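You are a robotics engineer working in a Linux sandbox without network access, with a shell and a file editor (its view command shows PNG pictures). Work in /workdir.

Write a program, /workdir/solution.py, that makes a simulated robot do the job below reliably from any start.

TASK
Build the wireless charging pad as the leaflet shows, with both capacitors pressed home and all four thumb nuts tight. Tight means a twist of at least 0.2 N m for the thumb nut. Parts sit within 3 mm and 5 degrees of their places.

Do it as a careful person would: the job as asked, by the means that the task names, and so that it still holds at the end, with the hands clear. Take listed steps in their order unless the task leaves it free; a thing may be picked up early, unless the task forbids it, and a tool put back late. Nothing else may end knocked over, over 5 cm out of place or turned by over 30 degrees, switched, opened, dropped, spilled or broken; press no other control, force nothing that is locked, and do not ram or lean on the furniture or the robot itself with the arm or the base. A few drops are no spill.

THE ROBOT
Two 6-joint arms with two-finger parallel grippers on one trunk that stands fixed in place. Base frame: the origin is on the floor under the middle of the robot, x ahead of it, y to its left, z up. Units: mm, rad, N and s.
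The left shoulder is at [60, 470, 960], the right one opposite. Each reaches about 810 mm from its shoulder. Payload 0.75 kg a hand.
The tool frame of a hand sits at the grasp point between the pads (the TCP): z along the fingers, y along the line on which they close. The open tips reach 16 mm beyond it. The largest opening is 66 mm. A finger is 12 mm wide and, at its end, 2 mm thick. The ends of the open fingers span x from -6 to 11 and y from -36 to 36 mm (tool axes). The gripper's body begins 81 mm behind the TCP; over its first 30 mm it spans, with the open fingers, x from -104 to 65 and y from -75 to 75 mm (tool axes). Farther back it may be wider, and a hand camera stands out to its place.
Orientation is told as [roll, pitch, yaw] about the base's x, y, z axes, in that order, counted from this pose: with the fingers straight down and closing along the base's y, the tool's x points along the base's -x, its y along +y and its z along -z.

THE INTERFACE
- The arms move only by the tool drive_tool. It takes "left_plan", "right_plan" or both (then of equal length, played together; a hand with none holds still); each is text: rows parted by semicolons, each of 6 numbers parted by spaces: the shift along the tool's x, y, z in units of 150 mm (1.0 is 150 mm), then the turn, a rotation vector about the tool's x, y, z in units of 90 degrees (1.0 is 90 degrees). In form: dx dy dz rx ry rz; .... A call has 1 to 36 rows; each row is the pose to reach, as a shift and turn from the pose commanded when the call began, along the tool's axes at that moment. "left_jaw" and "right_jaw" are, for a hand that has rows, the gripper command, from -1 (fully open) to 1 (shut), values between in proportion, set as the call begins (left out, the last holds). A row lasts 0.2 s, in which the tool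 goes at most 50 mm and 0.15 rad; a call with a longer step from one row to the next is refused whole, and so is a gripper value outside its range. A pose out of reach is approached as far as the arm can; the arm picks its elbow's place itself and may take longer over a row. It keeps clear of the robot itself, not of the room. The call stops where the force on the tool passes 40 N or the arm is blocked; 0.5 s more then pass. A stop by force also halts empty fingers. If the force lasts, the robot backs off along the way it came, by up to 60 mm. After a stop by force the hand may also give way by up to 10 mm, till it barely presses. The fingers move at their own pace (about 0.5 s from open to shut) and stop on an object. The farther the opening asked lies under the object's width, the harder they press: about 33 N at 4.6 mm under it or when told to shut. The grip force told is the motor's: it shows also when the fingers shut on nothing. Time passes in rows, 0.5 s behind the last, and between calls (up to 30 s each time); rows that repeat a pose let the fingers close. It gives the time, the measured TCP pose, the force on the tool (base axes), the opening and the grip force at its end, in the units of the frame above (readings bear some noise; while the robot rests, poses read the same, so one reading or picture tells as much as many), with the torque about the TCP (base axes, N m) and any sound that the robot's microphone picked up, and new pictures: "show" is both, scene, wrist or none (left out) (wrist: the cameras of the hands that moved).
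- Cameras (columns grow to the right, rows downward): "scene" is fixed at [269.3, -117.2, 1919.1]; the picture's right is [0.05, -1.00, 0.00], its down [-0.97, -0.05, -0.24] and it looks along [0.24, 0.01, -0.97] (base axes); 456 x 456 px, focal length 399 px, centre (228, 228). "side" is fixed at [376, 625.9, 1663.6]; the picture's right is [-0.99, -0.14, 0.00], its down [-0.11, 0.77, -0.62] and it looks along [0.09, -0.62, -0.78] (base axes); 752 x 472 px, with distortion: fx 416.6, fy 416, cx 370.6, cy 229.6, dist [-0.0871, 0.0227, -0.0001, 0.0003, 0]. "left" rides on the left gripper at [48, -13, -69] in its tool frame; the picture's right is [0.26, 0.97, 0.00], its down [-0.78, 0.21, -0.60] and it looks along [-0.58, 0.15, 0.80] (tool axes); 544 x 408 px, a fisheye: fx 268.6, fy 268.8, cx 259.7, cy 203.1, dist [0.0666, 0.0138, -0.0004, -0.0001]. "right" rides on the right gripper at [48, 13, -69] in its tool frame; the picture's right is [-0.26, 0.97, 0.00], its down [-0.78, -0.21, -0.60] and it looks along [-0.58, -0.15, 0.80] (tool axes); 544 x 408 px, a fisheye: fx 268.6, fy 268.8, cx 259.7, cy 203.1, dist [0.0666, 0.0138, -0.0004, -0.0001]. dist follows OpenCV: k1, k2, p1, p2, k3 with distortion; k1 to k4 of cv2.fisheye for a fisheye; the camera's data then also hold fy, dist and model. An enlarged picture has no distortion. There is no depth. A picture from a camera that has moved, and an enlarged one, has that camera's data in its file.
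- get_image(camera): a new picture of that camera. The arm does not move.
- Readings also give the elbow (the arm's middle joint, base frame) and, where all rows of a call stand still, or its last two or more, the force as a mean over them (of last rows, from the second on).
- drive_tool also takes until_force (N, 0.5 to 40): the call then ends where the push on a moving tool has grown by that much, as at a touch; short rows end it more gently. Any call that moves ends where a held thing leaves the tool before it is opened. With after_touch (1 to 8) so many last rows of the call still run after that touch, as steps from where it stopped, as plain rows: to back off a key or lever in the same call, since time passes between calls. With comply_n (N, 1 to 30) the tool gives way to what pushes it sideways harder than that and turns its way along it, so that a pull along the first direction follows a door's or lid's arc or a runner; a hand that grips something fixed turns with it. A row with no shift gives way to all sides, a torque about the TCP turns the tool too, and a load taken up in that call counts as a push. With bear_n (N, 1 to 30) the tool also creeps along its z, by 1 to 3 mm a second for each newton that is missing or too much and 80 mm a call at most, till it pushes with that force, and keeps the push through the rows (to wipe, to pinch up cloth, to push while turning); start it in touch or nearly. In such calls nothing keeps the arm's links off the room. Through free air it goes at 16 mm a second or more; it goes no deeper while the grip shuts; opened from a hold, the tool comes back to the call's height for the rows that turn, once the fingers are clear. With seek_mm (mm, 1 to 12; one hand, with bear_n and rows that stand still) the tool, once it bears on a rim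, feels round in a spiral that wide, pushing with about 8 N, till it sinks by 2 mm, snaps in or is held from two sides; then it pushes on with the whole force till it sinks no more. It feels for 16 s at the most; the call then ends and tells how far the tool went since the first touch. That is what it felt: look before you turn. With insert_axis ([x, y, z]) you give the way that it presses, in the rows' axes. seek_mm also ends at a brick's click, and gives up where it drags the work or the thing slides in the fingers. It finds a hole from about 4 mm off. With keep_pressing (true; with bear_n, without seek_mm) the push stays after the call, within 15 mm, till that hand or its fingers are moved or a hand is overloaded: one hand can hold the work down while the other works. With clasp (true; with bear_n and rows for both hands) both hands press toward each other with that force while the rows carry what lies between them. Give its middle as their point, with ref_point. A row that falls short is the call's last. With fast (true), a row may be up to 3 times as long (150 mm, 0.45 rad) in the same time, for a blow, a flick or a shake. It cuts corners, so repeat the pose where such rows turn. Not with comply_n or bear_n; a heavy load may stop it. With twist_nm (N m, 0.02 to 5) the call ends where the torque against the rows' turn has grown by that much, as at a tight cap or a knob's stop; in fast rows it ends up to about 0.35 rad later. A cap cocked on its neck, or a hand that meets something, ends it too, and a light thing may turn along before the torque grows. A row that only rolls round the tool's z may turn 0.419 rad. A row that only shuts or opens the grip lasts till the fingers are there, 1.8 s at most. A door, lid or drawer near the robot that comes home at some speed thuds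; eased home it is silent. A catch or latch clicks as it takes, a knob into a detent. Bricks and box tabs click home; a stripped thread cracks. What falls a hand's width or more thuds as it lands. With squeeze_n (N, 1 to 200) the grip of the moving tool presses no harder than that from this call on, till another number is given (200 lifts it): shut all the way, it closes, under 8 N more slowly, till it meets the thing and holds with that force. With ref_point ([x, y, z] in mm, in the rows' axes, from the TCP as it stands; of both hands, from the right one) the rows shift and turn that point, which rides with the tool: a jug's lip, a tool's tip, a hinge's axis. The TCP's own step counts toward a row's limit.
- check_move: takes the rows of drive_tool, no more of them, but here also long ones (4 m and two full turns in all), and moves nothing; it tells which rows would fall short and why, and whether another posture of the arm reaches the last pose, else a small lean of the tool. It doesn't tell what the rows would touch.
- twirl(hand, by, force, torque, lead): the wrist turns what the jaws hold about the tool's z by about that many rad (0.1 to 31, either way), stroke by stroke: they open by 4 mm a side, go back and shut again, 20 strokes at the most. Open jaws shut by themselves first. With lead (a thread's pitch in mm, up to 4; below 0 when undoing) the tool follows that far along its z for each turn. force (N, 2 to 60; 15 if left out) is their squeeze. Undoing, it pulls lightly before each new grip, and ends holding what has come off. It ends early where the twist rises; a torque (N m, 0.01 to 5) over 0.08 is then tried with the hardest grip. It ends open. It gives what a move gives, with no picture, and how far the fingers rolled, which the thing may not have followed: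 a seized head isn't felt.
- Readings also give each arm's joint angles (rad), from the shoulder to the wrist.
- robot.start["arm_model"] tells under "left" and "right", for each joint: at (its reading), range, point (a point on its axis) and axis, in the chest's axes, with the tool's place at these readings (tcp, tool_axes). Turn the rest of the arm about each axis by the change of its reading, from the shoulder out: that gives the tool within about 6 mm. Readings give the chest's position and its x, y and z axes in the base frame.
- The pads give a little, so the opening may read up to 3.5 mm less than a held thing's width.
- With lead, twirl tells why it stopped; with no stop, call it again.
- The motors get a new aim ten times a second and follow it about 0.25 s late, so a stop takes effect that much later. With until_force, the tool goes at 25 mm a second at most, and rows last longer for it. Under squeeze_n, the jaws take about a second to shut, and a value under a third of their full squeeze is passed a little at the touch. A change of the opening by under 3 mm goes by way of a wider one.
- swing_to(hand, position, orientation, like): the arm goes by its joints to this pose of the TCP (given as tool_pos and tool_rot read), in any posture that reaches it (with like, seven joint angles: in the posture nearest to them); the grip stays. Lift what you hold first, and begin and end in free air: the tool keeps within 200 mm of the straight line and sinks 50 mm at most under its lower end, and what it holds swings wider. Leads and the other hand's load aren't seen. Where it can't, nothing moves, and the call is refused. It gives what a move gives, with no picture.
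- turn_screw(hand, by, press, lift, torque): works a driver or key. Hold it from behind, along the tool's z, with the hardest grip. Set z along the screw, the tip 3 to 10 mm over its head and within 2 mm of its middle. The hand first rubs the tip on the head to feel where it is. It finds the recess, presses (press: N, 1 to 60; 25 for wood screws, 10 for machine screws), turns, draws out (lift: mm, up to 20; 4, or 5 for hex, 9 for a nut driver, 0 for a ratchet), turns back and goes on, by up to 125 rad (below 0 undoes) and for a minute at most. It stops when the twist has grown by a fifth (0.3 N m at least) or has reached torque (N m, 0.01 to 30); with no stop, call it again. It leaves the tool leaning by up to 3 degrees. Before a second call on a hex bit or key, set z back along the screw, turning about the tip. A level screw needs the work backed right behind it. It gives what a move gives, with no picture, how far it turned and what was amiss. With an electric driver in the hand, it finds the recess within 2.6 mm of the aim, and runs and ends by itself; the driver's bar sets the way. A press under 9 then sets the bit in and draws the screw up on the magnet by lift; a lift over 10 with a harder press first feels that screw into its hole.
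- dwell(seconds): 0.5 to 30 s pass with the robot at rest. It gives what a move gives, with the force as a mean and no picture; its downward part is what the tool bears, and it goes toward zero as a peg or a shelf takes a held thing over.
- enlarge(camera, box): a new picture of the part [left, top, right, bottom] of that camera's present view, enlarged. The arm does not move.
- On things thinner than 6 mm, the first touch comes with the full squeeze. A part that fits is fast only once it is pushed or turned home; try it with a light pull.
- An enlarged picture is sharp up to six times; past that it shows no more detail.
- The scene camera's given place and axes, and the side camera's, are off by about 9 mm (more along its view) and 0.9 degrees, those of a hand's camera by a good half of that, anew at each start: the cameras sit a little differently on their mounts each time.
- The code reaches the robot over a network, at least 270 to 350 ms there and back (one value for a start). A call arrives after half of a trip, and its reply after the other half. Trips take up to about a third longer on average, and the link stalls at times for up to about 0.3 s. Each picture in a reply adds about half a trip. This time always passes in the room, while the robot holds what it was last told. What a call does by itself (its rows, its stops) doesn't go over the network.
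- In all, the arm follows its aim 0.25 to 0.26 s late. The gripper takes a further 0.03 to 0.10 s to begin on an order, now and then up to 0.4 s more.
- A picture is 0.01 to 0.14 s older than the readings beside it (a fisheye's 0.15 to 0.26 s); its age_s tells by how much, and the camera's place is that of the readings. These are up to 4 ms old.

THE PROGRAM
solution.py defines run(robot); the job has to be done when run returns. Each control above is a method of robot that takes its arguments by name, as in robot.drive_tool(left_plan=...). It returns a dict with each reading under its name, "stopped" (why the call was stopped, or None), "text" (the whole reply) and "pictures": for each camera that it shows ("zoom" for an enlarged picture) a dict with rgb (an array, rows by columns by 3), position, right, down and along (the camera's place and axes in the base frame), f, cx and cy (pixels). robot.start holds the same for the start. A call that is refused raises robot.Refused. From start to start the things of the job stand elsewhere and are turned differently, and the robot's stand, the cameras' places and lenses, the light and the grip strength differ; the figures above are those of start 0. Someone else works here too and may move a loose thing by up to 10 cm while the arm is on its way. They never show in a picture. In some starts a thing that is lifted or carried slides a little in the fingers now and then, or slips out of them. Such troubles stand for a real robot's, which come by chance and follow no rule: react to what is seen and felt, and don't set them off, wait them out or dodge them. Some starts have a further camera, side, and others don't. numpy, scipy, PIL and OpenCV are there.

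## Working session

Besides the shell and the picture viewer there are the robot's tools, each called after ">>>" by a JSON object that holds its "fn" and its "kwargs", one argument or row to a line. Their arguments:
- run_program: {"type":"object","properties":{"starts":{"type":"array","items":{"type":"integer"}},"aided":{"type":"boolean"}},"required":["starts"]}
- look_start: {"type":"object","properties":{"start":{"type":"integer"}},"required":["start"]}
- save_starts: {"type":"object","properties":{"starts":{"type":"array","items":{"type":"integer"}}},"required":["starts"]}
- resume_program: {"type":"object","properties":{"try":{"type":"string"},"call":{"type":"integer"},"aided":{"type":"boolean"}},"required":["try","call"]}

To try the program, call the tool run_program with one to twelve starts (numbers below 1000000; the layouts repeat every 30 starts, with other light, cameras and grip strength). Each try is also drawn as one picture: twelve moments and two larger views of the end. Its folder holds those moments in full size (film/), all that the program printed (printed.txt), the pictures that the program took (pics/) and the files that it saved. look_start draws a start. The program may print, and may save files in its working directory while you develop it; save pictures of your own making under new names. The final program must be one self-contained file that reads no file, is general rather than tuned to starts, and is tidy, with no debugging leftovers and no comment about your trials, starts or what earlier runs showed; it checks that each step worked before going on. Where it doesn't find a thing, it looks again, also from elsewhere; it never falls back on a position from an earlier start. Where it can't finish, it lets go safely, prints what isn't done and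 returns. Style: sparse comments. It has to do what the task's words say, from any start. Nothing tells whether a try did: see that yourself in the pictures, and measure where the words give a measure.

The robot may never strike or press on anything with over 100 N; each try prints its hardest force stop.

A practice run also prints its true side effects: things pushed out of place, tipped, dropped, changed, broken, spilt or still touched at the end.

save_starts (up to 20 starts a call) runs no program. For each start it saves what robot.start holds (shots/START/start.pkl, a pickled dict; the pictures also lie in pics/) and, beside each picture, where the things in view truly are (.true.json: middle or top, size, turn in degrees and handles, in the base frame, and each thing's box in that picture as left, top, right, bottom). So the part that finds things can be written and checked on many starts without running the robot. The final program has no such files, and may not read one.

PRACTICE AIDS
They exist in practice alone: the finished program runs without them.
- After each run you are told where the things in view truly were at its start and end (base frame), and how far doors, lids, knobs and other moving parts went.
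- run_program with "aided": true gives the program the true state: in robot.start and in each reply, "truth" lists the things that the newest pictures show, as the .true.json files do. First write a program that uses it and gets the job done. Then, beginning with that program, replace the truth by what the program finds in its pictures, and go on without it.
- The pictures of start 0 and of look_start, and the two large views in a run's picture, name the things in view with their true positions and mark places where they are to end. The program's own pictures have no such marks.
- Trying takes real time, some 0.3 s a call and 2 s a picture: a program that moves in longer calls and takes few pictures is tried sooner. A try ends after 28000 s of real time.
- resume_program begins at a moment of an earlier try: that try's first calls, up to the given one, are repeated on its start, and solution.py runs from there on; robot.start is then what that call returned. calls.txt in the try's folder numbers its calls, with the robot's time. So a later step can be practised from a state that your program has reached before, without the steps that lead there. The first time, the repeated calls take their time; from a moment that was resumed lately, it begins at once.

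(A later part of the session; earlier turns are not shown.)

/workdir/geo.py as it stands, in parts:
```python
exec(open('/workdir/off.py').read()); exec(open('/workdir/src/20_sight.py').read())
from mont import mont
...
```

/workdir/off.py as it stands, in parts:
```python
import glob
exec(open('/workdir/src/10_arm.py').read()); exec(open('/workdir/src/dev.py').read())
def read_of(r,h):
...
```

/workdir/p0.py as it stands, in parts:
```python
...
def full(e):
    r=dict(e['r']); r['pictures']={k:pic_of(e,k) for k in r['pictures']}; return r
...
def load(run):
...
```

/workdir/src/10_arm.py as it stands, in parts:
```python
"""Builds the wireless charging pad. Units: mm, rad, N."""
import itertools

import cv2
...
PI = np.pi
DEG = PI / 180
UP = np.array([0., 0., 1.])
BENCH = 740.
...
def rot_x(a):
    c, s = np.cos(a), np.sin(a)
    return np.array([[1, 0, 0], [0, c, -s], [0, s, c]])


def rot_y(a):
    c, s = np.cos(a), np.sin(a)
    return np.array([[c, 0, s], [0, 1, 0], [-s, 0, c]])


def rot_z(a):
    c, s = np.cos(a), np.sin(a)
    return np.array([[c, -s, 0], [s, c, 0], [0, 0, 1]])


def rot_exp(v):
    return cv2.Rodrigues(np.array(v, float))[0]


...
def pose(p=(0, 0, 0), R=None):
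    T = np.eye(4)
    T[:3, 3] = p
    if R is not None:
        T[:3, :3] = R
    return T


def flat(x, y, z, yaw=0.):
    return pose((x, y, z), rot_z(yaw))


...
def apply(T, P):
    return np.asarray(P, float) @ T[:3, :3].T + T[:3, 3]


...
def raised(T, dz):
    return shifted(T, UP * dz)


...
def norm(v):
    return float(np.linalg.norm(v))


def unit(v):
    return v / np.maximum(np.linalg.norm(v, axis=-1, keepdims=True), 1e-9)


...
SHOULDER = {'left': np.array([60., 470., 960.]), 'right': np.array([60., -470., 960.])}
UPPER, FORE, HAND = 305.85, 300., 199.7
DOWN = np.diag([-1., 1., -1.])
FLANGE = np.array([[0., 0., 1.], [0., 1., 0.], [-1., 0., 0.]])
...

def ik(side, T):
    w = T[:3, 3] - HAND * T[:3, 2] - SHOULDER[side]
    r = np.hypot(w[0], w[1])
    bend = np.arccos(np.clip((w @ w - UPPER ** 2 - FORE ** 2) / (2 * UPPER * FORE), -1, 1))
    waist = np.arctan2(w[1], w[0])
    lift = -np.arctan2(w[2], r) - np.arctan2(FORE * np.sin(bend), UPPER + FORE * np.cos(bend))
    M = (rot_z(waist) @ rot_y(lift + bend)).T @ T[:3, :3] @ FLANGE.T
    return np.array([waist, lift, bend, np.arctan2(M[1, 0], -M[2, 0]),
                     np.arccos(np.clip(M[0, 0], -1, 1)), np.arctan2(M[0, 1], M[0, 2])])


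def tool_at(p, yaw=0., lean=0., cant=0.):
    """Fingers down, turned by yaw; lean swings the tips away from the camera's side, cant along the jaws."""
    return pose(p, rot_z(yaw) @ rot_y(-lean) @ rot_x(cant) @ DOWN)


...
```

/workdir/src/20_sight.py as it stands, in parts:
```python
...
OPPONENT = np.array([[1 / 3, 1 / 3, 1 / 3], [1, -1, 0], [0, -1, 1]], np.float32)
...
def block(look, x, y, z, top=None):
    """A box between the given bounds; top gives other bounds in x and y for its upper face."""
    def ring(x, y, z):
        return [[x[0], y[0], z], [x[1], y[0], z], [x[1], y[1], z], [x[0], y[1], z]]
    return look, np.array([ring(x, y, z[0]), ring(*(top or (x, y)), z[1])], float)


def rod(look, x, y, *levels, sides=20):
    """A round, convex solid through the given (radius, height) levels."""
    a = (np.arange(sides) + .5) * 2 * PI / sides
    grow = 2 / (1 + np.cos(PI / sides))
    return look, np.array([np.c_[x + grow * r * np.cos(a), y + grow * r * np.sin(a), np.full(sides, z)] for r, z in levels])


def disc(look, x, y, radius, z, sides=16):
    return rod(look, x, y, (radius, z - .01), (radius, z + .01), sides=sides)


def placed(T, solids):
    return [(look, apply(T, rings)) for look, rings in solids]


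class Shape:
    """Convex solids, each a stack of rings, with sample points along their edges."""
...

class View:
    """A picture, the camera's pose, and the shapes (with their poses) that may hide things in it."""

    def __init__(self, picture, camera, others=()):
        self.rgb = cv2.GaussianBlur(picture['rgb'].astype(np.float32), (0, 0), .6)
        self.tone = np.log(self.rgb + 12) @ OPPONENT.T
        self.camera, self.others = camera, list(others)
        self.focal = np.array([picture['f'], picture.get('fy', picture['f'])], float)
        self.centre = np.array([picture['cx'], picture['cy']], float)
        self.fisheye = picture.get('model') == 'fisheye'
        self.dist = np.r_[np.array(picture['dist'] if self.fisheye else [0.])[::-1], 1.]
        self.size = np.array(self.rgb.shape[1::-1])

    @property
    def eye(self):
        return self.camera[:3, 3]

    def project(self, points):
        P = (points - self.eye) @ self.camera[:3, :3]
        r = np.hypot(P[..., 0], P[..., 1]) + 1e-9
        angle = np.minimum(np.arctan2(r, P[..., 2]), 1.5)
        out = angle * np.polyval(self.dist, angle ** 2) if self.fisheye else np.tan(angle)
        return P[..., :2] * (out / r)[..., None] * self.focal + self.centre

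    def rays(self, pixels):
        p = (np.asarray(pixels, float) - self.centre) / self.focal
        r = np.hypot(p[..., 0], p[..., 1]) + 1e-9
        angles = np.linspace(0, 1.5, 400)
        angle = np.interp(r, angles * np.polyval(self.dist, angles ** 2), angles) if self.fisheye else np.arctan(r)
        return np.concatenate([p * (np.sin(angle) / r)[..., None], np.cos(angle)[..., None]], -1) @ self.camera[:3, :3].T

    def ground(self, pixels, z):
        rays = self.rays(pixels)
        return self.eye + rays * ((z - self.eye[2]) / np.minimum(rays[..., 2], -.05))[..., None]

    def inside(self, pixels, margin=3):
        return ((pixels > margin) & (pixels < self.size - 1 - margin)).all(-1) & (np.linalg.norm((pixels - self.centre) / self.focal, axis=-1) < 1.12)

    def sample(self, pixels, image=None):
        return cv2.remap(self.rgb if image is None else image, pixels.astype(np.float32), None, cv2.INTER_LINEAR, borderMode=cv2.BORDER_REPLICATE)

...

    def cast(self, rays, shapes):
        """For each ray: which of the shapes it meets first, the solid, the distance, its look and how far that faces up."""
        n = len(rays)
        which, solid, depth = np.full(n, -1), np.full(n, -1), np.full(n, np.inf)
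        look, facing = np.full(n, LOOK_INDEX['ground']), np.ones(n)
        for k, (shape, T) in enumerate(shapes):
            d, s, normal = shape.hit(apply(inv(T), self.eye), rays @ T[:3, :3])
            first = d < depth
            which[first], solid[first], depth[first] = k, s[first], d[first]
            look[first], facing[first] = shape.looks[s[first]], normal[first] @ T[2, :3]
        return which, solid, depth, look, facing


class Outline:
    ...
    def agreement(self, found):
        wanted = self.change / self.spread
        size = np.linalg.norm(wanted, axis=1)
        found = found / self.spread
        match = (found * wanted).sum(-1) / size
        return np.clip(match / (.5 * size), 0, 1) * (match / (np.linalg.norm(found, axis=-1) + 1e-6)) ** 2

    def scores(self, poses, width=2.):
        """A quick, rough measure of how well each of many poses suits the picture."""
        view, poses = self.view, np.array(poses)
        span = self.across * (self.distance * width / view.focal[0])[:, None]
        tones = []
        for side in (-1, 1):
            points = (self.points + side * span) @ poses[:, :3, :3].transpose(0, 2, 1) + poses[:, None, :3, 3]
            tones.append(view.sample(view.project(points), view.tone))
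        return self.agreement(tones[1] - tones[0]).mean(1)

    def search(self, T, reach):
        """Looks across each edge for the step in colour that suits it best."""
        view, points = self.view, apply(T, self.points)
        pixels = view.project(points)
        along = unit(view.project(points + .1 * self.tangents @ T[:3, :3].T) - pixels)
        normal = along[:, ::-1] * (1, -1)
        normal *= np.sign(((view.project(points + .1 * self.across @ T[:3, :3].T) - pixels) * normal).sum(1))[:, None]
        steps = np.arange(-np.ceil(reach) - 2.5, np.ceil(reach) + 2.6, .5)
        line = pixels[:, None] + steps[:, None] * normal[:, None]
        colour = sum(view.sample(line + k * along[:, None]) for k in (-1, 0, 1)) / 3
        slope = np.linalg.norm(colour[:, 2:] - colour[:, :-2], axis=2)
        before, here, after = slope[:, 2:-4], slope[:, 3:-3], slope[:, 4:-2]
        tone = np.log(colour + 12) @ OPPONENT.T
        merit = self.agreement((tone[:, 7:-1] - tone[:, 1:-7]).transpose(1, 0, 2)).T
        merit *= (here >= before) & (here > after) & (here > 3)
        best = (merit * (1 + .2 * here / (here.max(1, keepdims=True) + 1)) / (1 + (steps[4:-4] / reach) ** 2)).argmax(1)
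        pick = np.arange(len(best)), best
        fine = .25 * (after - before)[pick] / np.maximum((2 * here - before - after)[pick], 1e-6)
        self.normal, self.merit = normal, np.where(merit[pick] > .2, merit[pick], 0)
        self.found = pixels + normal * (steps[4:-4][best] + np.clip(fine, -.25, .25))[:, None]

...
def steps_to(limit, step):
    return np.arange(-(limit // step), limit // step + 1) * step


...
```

View /workdir/v/a.png

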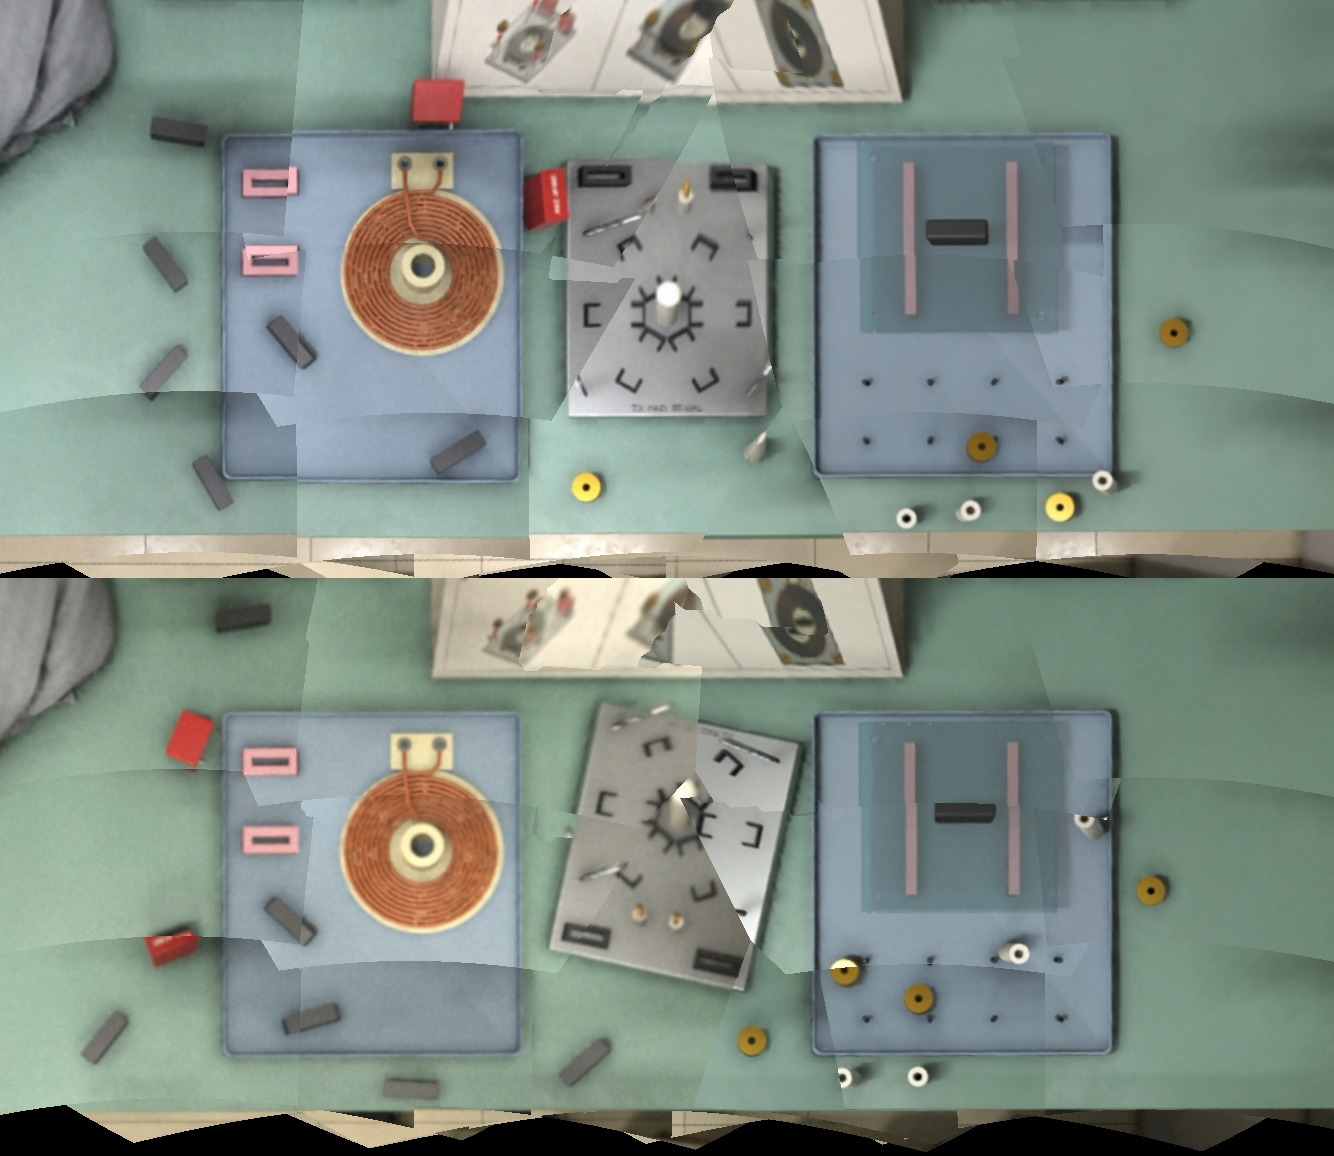

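```bash
cd /workdir && export OMP_NUM_THREADS=1 && cat > t.py <<'EOF'
import pickle,json,glob,numpy as np
s=pickle.load(open('shots/0/start.pkl','rb'))
for j in s['arm_model']['left']['joints'] if 'joints' in s['arm_model']['left'] else [s['arm_model']['left']]: print(j)
print(sorted(glob.glob('shots/0/*')),sorted(glob.glob('shots/0/pics/*')))
print(open(glob.glob('shots/0/pics/*scene.true.json')[0]).read()[:700])
EOF
python3 t.py; cat build.sh; df -h /workdir | tail -1
```

```text
{'at': [0.97477, 0.61279, 0.0, 1.01945, 0.00052, 1.53554, 0.96761], 'range': [[-3.05433, 3.05433], [-1.81514, 1.22173], [0.0, 0.0], [0.03491, 3.10669], [-3.05433, 3.05433], [-1.8326, 2.19911], [-3.05433, 3.05433]], 'point': [[60.0, 470.0, -48.1], [60.0, 470.0, 0.0], [60.0, 470.0, 0.0], [184.2, 286.9, 211.2], [296.2, 121.7, 198.9], [352.3, 39.1, 192.8], [350.7, 41.3, 88.1]], 'axis': [[0.0, 0.0, -1.0], [0.8276, 0.5613, 0.0], [0.0, 0.0, 0.0], [0.8276, 0.5613, 0.0], [-0.5603, 0.826, 0.0613], [0.8276, 0.5613, -0.0005], [0.0151, -0.0214, 0.9997]], 'slides': [False, False, False, False, False, False, False], 'tcp': [349.3, 43.3, -6.9], 'tool_axes': [[-0.9999, 0.0062, 0.0144], [0.0065, 0.9998, 0.0213], [-0.0143, 0.0214, -0.9997]]}
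['shots/0/pics', 'shots/0/start.pkl'] ['shots/0/pics/000_left.json', 'shots/0/pics/000_left.png', 'shots/0/pics/000_left.true.json', 'shots/0/pics/000_right.json', 'shots/0/pics/000_right.png', 'shots/0/pics/000_right.true.json', 'shots/0/pics/000_scene.json', 'shots/0/pics/000_scene.png', 'shots/0/pics/000_scene.true.json', 'shots/0/pics/000_side.json', 'shots/0/pics/000_side.png', 'shots/0/pics/000_side.true.json']
{"time_s": 0.0, "things": [{"name": "pad base", "centre": [600.0, -60.0, 774.0], "size": [180.0, 228.0, 67.0], "yaw": -90.0, "tilt": 0, "foot_top_z": [740.0, 807.0], "box": [179, 180, 241, 254]}, {"name": "ferrite bar", "centre": [557.0, 282.0, 751.0], "size": [50.0, 15.0, 12.0], "yaw": 179.0, "tilt": 0, "foot_top_z": [745.0, 757.0], "box": [93, 217, 102, 234]}, {"name": "ferrite bar", "centre": [474.0, 133.0, 751.0], "size": [50.0, 15.0, 12.0], "yaw": 28.0, "tilt": 0, "foot_top_z": [745.0, 757.0], "box": [138, 245, 150, 263]}, {"name": "ferrite bar", "centre": [730.0, 383.0, 746.0], "size": [50.0, 15.0, 12.0], "yaw": -82.0, "tilt": 0, "foot_top_z": [740.0, 752.0], "box": [64, 168, 81, 175]}
#!/bin/bash
cat "$@" > /workdir/solution.py
/dev/vda        252G  2.3G   79G   3% /
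```

```bash
cd /workdir && mkdir -p old && cp -r src old/src_v1 && python3 - <<'EOF'
import re
s=open('src/10_arm.py').read()
a=s.index('def ik(side, T):'); b=s.index('def tool_at')
s=s[:a]+'''def ik(side, T):
    """The joint angles for a pose of the tool, or for an array of poses."""
    x, y, z = np.moveaxis(T[..., :3, 3] - HAND * T[..., :3, 2] - SHOULDER[side], -1, 0)
    bend = np.arccos(np.clip((x * x + y * y + z * z - UPPER ** 2 - FORE ** 2) / (2 * UPPER * FORE), -1, 1))
    waist = np.arctan2(y, x)
    lift = -np.arctan2(z, np.hypot(x, y)) - np.arctan2(FORE * np.sin(bend), UPPER + FORE * np.cos(bend))
    cw, sw, cp, sp = np.cos(waist), np.sin(waist), np.cos(lift + bend), np.sin(lift + bend)
    forearm = np.stack([cw * cp, sw * cp, -sp, -sw, cw, 0 * cw, cw * sp, sw * sp, cp], -1).reshape(np.shape(x) + (3, 3))
    M = forearm @ T[..., :3, :3] @ FLANGE.T
    return np.stack([waist, lift, bend, np.arctan2(M[..., 1, 0], -M[..., 2, 0]),
                     np.arccos(np.clip(M[..., 0, 0], -1, 1)), np.arctan2(M[..., 0, 1], M[..., 0, 2])], -1)


'''+s[b:]
open('src/10_arm.py','w').write(s)

s=open('src/20_sight.py').read()
a=s.index('class View:'); b=s.index('    @property\n    def eye')
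s=s[:a]+'''def tone(rgb):
    """Brightness, red less green and blue less green, as logarithms."""
    return np.log(rgb + np.float32(12)) @ OPPONENT.T


class View:
    """A picture, the camera's pose, and the shapes (with their poses) that may hide things in it."""

    def __init__(self, picture, camera, others=(), gain=(1., 1., 1.)):
        self.rgb = cv2.GaussianBlur(np.ascontiguousarray(picture['rgb'], np.uint8), (0, 0), .6)
        self.camera, self.others, self.gain = camera, list(others), np.float32(gain)
        self.focal = np.array([picture['f'], picture.get('fy', picture['f'])], float)
        self.centre = np.array([picture['cx'], picture['cy']], float)
        self.fisheye = picture.get('model') == 'fisheye'
        self.dist = np.r_[np.array(picture['dist'] if self.fisheye else [0.])[::-1], 1.]
        self.size = np.array(self.rgb.shape[1::-1])

    def among(self, shapes):
        view = copy.copy(self)
        view.others = self.others + list(shapes)
        return view

'''+s[b:]
a=s.index('    def ground(self'); b=s.index('    def inside(')
s=s[:a]+s[b:]
a=s.index('    def sample('); b=s.index('    def cast(')
s=s[:a]+'''    def sample(self, pixels):
        return cv2.remap(self.rgb, pixels.astype(np.float32), None, cv2.INTER_LINEAR, borderMode=cv2.BORDER_REPLICATE) * self.gain

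    def colours(self, points):
        """The colours at a grid of points, and which of these are in the picture with nothing known before them."""
        pixels = self.project(points)
        coarse = np.dstack(np.meshgrid(np.arange(0, self.size[0] + 3, 3), np.arange(0, self.size[1] + 3, 3)))
        depth = np.minimum(self.cast(self.rays(coarse).reshape(-1, 3), self.others)[2], 9999).reshape(coarse.shape[:2])
        depth = cv2.remap(cv2.erode(np.float32(depth), np.ones((3, 3))), np.float32(pixels / 3), None, cv2.INTER_NEAREST)
        return self.sample(pixels), self.inside(pixels) & (depth > np.linalg.norm(points - self.eye, axis=-1) - 6)

'''+s[b:]
s=s.replace("tones.append(view.sample(view.project(points), view.tone))","tones.append(tone(view.sample(view.project(points))))")
s=s.replace("""        tone = np.log(colour + 12) @ OPPONENT.T
        merit = self.agreement((tone[:, 7:-1] - tone[:, 1:-7]).transpose(1, 0, 2)).T""","""        tones = tone(colour)
        merit = self.agreement((tones[:, 7:-1] - tones[:, 1:-7]).transpose(1, 0, 2)).T""")
open('src/20_sight.py','w').write(s)
s=open('src/10_arm.py').read()
s=s.replace("import itertools\n","import copy\nimport itertools\n")
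open('src/10_arm.py','w').write(s)
EOF
cat > src/30_parts.py <<'EOF'


# ---------------------------------------------------------------- the things

PLATE, STUD_TOP = 11., 57.
STUDS = [(-70., 74.), (-70., -74.), (70., 74.), (70., -74.)]
POCKETS = [flat(0, 0, 0, PI / 6 + k * PI / 3) @ flat(47, 0, 0) for k in range(6)]
PLATE_CORNERS = np.array([[-90., -90, 0], [138, -90, 0], [138, 90, 0], [-90, 90, 0]])
FRONT_EDGE, LANE = -220., 130.
TRAYS = [((-170, 140), (LANE, 400)), ((-170, 140), (-400, -LANE))]


def base_solids():
    """The origin is on the plate's top under the post; x points to the sockets."""
    solids = [block('plate', (-89.4, 136.6), (-89.1, 89.1), (-1.5, 0)), rod('white', 0, 0, (10, 0), (10, 28), (7, 30))]
    bracket = [block('black', (25.35, 27.95), (-10.45, 10.45), (0, 4.8), ((26, 27.95), (-10.45, 10.45)))]
    bracket += [block('black', (15, 27.95), (7.85 * s, 10.45 * s), (0, 4.8), ((15, 27.95), (8.5 * s, 10.45 * s))) for s in (-1, 1)]
    for pocket in POCKETS:
        solids += placed(pocket, bracket) + placed(pocket @ flat(0, 0, 0, PI), bracket)
    for x, y in STUDS:
        solids.append(rod('steel', x, y, (3, 0), (3, 55), (2, STUD_TOP), sides=10))
    for s in (-1, 1):
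        solids += [rod('white', 96, 16 * s, (6.1, 0), (6.1, 12), sides=14),
                   rod('gold', 96, 16 * s, (2.9, 12), (2.9, 21.8), (1.9, 22.8), sides=10),
                   block('black', (111.7, 128.3), (60 * s - 21.3, 60 * s + 21.3), (0, 6.9))]
    return solids


def station_solids():
    """The trays with their holders and the things behind them. The origin is on the bench between the trays."""
    solids = [block('mat', (FRONT_EDGE, 420), (-800, 800), (-1, 0))]
    for (x0, x1), (y0, y1) in TRAYS:
        solids.append(block('tray', (x0 + 1, x1 - 1), (y0 + 1, y1 - 1), (0, 5)))
        solids += [block('tray', x, (y0, y1), (0, 11)) for x in ((x0, x0 + 3), (x1 - 3, x1))]
        solids += [block('tray', (x0, x1), y, (0, 11)) for y in ((y0, y0 + 3), (y1 - 3, y1))]
    solids += [block('pink', (x - 12, x + 12), (332, 382), (5, 13)) for x in (25, 95)]
    solids += [block('pink', (-26.5, 108.5), (y - 4.5, y + 4.5), (5, 19)) for y in (-220, -310)]
    solids += [rod('black', x, -178 - 58 * k, (2.4, 5), (2.4, 15), sides=8) for x in (-85, -137) for k in range(4)]
    leaflet = block('unknown', (168, 420), (-212, 212), (0, 270), ((305, 420), (-212, 212)))
    return solids + [leaflet, block('unknown', (262, 420), (-470, 470), (0, 20)), rod('unknown', 255, 665, (170, 0), (130, 50))]


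def fingers(width):
    wedge = block('finger', (-16, 16.6), (4, 19.8), (-25, 16), ((-1.2, 8.7), (0, 1.7)))
    knuckle = block('unknown', (-22, 22), (4.5, 38), (-36, -23), ((-16.5, 17.2), (3, 21)))
    root = block('unknown', (-30, 22), (4.5, 38), (-70, -36))
    return Shape([s for side in (-1, 1) for s in placed(pose((0, side * width / 2, 0), np.diag([1, side, 1])), [wedge, knuckle, root])], 1.)


def coil_solids():
    solids = [rod('copper', 0, 0, (69.4, 3.6), (69.4, 4.8), (68.4, 5.8), sides=40), rod('beige', 0, 0, (74, 0), (74, 3.6), sides=40),
              disc('beige', 0, 0, 28.5, 5.8, 28), rod('beige', 0, 0, (17.8, 3.6), (17.8, 24), sides=24),
              disc('hole', 0, 0, 10.6, 24, 20), block('beige', (70, 106), (-27.8, 27.8), (0, 3.2))]
    return solids + [disc('eyelet', 96, y, 7, 3.7) for y in (-16, 16)]


BASE = Shape(base_solids())
STATION = Shape(station_solids(), 4.)
PINCH = np.array([3.7, 0., 16.])
HALF_TURNS = [pose(R=R) for R in (np.eye(3), rot_z(PI), rot_x(PI), rot_y(PI))]
SPINS = [flat(0, 0, 0, a) for a in np.arange(24) * PI / 12]


def pinches(closing, width, depths, leans, centres=((0, 0, 0),)):
    """Grasps as (tool in the part's frame, width, cost). The jaws close along y of the given axes; the tips
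    pass the centre by the depth. Later depths and centres are the less favoured."""
    return [(pose(centre, closing @ rot_y(lean) @ DOWN) @ pose(UP * depth - PINCH), width, .5 * i + .7 * (j > 0))
            for lean in leans for i, depth in enumerate(depths) for j, centre in enumerate(centres)]


class Kind:
    """A kind of part. Its first solid is the one to look for, by its hue and by whether it is light or dark.
    turns leave it as it is; rests are the directions in it that can point up; entry is the height over
    a seat at which it first meets the base."""

    def __init__(self, name, solids, hue, shade, turns, rests, grasps, seats, entry, weight):
        self.name, self.shape, self.hue, self.shade = name, Shape(solids, 1.), hue, shade
        self.turns, self.rests, self.seats = np.array(turns), np.array(rests, float), seats
        self.grasps, self.widths, self.costs = (np.array(v) for v in zip(*grasps))
        self.entry, self.weight = entry, weight
        self.round = len(turns) >= len(SPINS)
        self.radius = np.linalg.norm(self.shape.corners, axis=1).max()

    def lying(self, up):
        """Its pose on the level z = 0 with that direction up."""
        R = rot_exp(unit(np.cross(up, UP)) * np.arccos(up[2])) if up[2] > -.99 else rot_x(PI)
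        return pose(-UP * (self.shape.corners @ up).min(), R)


ALL_ROUND, UPRIGHT = np.arange(-180, 180, 7.5) * DEG, steps_to(48, 6) * DEG
ALONG_X, ALONG_Y = rot_z(PI / 2), np.eye(3)
BAR = Kind(
    'ferrite bar', [block('ferrite', (-24.9, 24.9), (-7.4, 7.4), (-5.9, 5.9))], 'grey', -1, HALF_TURNS, [UP, (0, 1, 0)],
    pinches(ALONG_Y, 15, (4, 2, -.5), UPRIGHT, [(0, 0, 0), (6, 0, 0), (-6, 0, 0)])
    + pinches(rot_x(PI / 2), 12, (4, 2), UPRIGHT) + pinches(ALONG_X, 50, (3.5, 1.5), steps_to(90, 7.5) * DEG),
    [raised(T, 6) for T in POCKETS], 4.8, .45)
COIL = Kind(
    'coil', coil_solids(), 'copper', 0, [np.eye(4)], [UP],
    [g for spin in SPINS for g in pinches(spin[:3, :3], 35.5, (6, 3), steps_to(40, 8) * DEG, [(0, 0, 15)])],
    [flat(0, 0, 12)], 18., 2.5)
CAPACITOR = Kind(
    'capacitor', [block('red', (-20.8, 20.8), (-9.75, 9.75), (-14.8, 14.8))]
    + [block('steel', (x - 1, x + 1), (-2.5, 2.5), (-21, -14.8)) for x in (-15, 15)], 'red', 0, HALF_TURNS[:2],
    [UP, (0, 1, 0), (1, 0, 0), -UP],
    pinches(ALONG_X, 42, (7, 3, -3), ALL_ROUND) + pinches(ALONG_Y, 20, (7, 3, -3), ALL_ROUND),
    [flat(120, y, 22, PI / 2) for y in (-60, 60)], 6., .3)
SPACER = Kind(
    'spacer', [rod('white', 0, 0, (7.95, -20), (7.95, 20))] + [disc('eyelet', 0, 0, 3.6, z) for z in (-20, 20)], 'grey', 1,
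    [spin @ flip for spin in SPINS for flip in HALF_TURNS[::2]], [UP, (1, 0, 0)],
    pinches(ALONG_Y, 16, (5, 2.5, -4), steps_to(90, 6) * DEG),
    [flat(x, y, 20) for x, y in STUDS], STUD_TOP, .1)
COVER = Kind(
    'cover', [block('black', (-6.8, 6.8), (-24.4, 24.4), (4, 21.5)), block('tint', (-84, 84), (-88, 88), (0, 4))], 'grey', -1,
    HALF_TURNS[:2], [UP],
    pinches(ALONG_X, 16, (6, 3), UPRIGHT, [(0, 0, 13)]) + pinches(ALONG_Y, 50, (6, 3), UPRIGHT, [(0, 0, 13)]),
    [flat(0, 0, 40)], 17., 1.4)
NUT = Kind(
    'thumb nut', [rod('gold', 0, 0, (12.3, -3), (12.3, 7), sides=24), rod('gold', 0, 0, (7, -7), (7, -3), sides=16)]
    + [disc('black', 0, 0, 3.3, z) for z in (-7, 7)], 'gold', 0, SPINS, [UP, -UP],
    pinches(ALONG_Y, 24.7, (5, 3, 0), ALL_ROUND, [(0, 0, 2)]),
    [flat(x, y, 51) for x, y in STUDS], 13., .3)
LEAFLET_ORDER = [BAR, COIL, CAPACITOR, SPACER, COVER, NUT]


class Part:
    """One part: where it is, and once it is in place, its seat on the base."""

    def __init__(self, kind, T):
        self.kind, self.pose, self.seat = kind, T, None
        self.flat = True
EOF
cat > src/35_relief.py <<'EOF'


# ---------------------------------------------------------------- heights

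def round_kernel(radius):
    return np.uint8(np.hypot(*np.meshgrid(*[steps_to(radius, 1)] * 2)) <= radius + .3)


class Relief:
    """The height of everything on the bench, on a grid of 1 mm."""

    def __init__(self, centre):
        self.origin = np.round(centre[:2]) - (300, 720)
        self.height = np.full((700, 1440), BENCH - 100, np.float32)
        self.grown = {}

    def plus(self, shapes):
        relief = copy.copy(self)
        relief.height, relief.grown = self.height.copy(), {}
        for shape, T in shapes:
            for (_, rings), (normals, offsets) in zip(shape.solids, shape.planes):
                corners = apply(T, rings).reshape(-1, 3)[:, :2] - self.origin
                low = np.clip(np.floor(corners.min(0)), 0, self.height.shape).astype(int)
                high = np.clip(np.ceil(corners.max(0)) + 1, 0, self.height.shape).astype(int)
                x, y = np.ogrid[low[0]:high[0], low[1]:high[1]] + self.origin[:, None].tolist()[:0] or (None, None)
        return relief
EOF
cat > src/35_relief.py <<'EOF'


# ---------------------------------------------------------------- heights

def round_kernel(radius):
    return np.uint8(np.hypot(*np.meshgrid(*[steps_to(radius, 1)] * 2)) <= radius + .3)


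class Relief:
    """The height of everything on the bench, on a grid of 1 mm."""

    def __init__(self, centre):
        self.origin = np.round(centre[:2]) - (300, 720)
        self.height = np.full((700, 1440), BENCH - 100, np.float32)
        self.grown = {}

    def plus(self, shapes):
        relief = copy.copy(self)
        relief.height, relief.grown = self.height.copy(), {}
        for shape, T in shapes:
            for (_, rings), (normals, offsets) in zip(shape.solids, shape.planes):
                cells = self.cells(apply(T, rings).reshape(-1, 3))
                (i0, j0), (i1, j1) = np.min(cells, 1), np.max(cells, 1) + 1
                x, y = np.arange(i0, i1)[:, None] + self.origin[0] - T[0, 3], np.arange(j0, j1) + self.origin[1] - T[1, 3]
                top, bottom = np.inf, -np.inf
                for (a, b, c), offset in zip(normals @ T[:3, :3].T, offsets):
                    z = (offset + .3 * np.hypot(a, b) - a * x - b * y) / (c if abs(c) > 1e-4 else 1e-4) + T[2, 3]
                    top, bottom = (np.minimum(top, z), bottom) if c > -1e-4 else (top, np.maximum(bottom, z))
                window = relief.height[i0:i1, j0:j1]
                window[:] = np.where(top > np.maximum(bottom, window), top, window)
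        return relief

    def cells(self, points):
        return tuple(np.clip((points[..., k] - self.origin[k] + .5).astype(np.int32), 0, self.height.shape[k] - 1) for k in (0, 1))

    def under(self, points, margin=0):
        """The greatest height within the margin of each point."""
        if margin not in self.grown:
            self.grown[margin] = cv2.dilate(self.height, round_kernel(margin)) if margin else self.height
        return self.grown[margin][self.cells(points)]

    def floor(self, points):
        """The height with all that is thin left out."""
        if 'floor' not in self.grown:
            self.grown['floor'] = np.maximum(cv2.morphologyEx(self.height, cv2.MORPH_OPEN, np.ones((27, 27))), BENCH)
        return self.grown['floor'][self.cells(points)]

    def room(self, points):
        """How far the surface stays level round each point."""
        if 'room' not in self.grown:
            level = (cv2.morphologyEx(self.height, cv2.MORPH_GRADIENT, np.ones((3, 3))) < .3) & (self.height > BENCH - 1)
            self.grown['room'] = cv2.distanceTransform(np.uint8(level), cv2.DIST_L2, 5)
        return self.grown['room'][self.cells(points)]

    def clearance(self, poses, cloud, margin):
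        """For each pose of a cloud of points: how far it could sink."""
        out = np.zeros(len(poses))
        for k in range(0, len(poses), 400):
            some = np.float32(poses[k:k + 400])
            points = np.float32(cloud) @ some[:, :3, :3].transpose(0, 2, 1) + some[:, None, :3, 3]
            out[k:k + 400] = (points[..., 2] - self.under(points, margin)).min(1)
        return out
EOF
```

```text
(no output)
```

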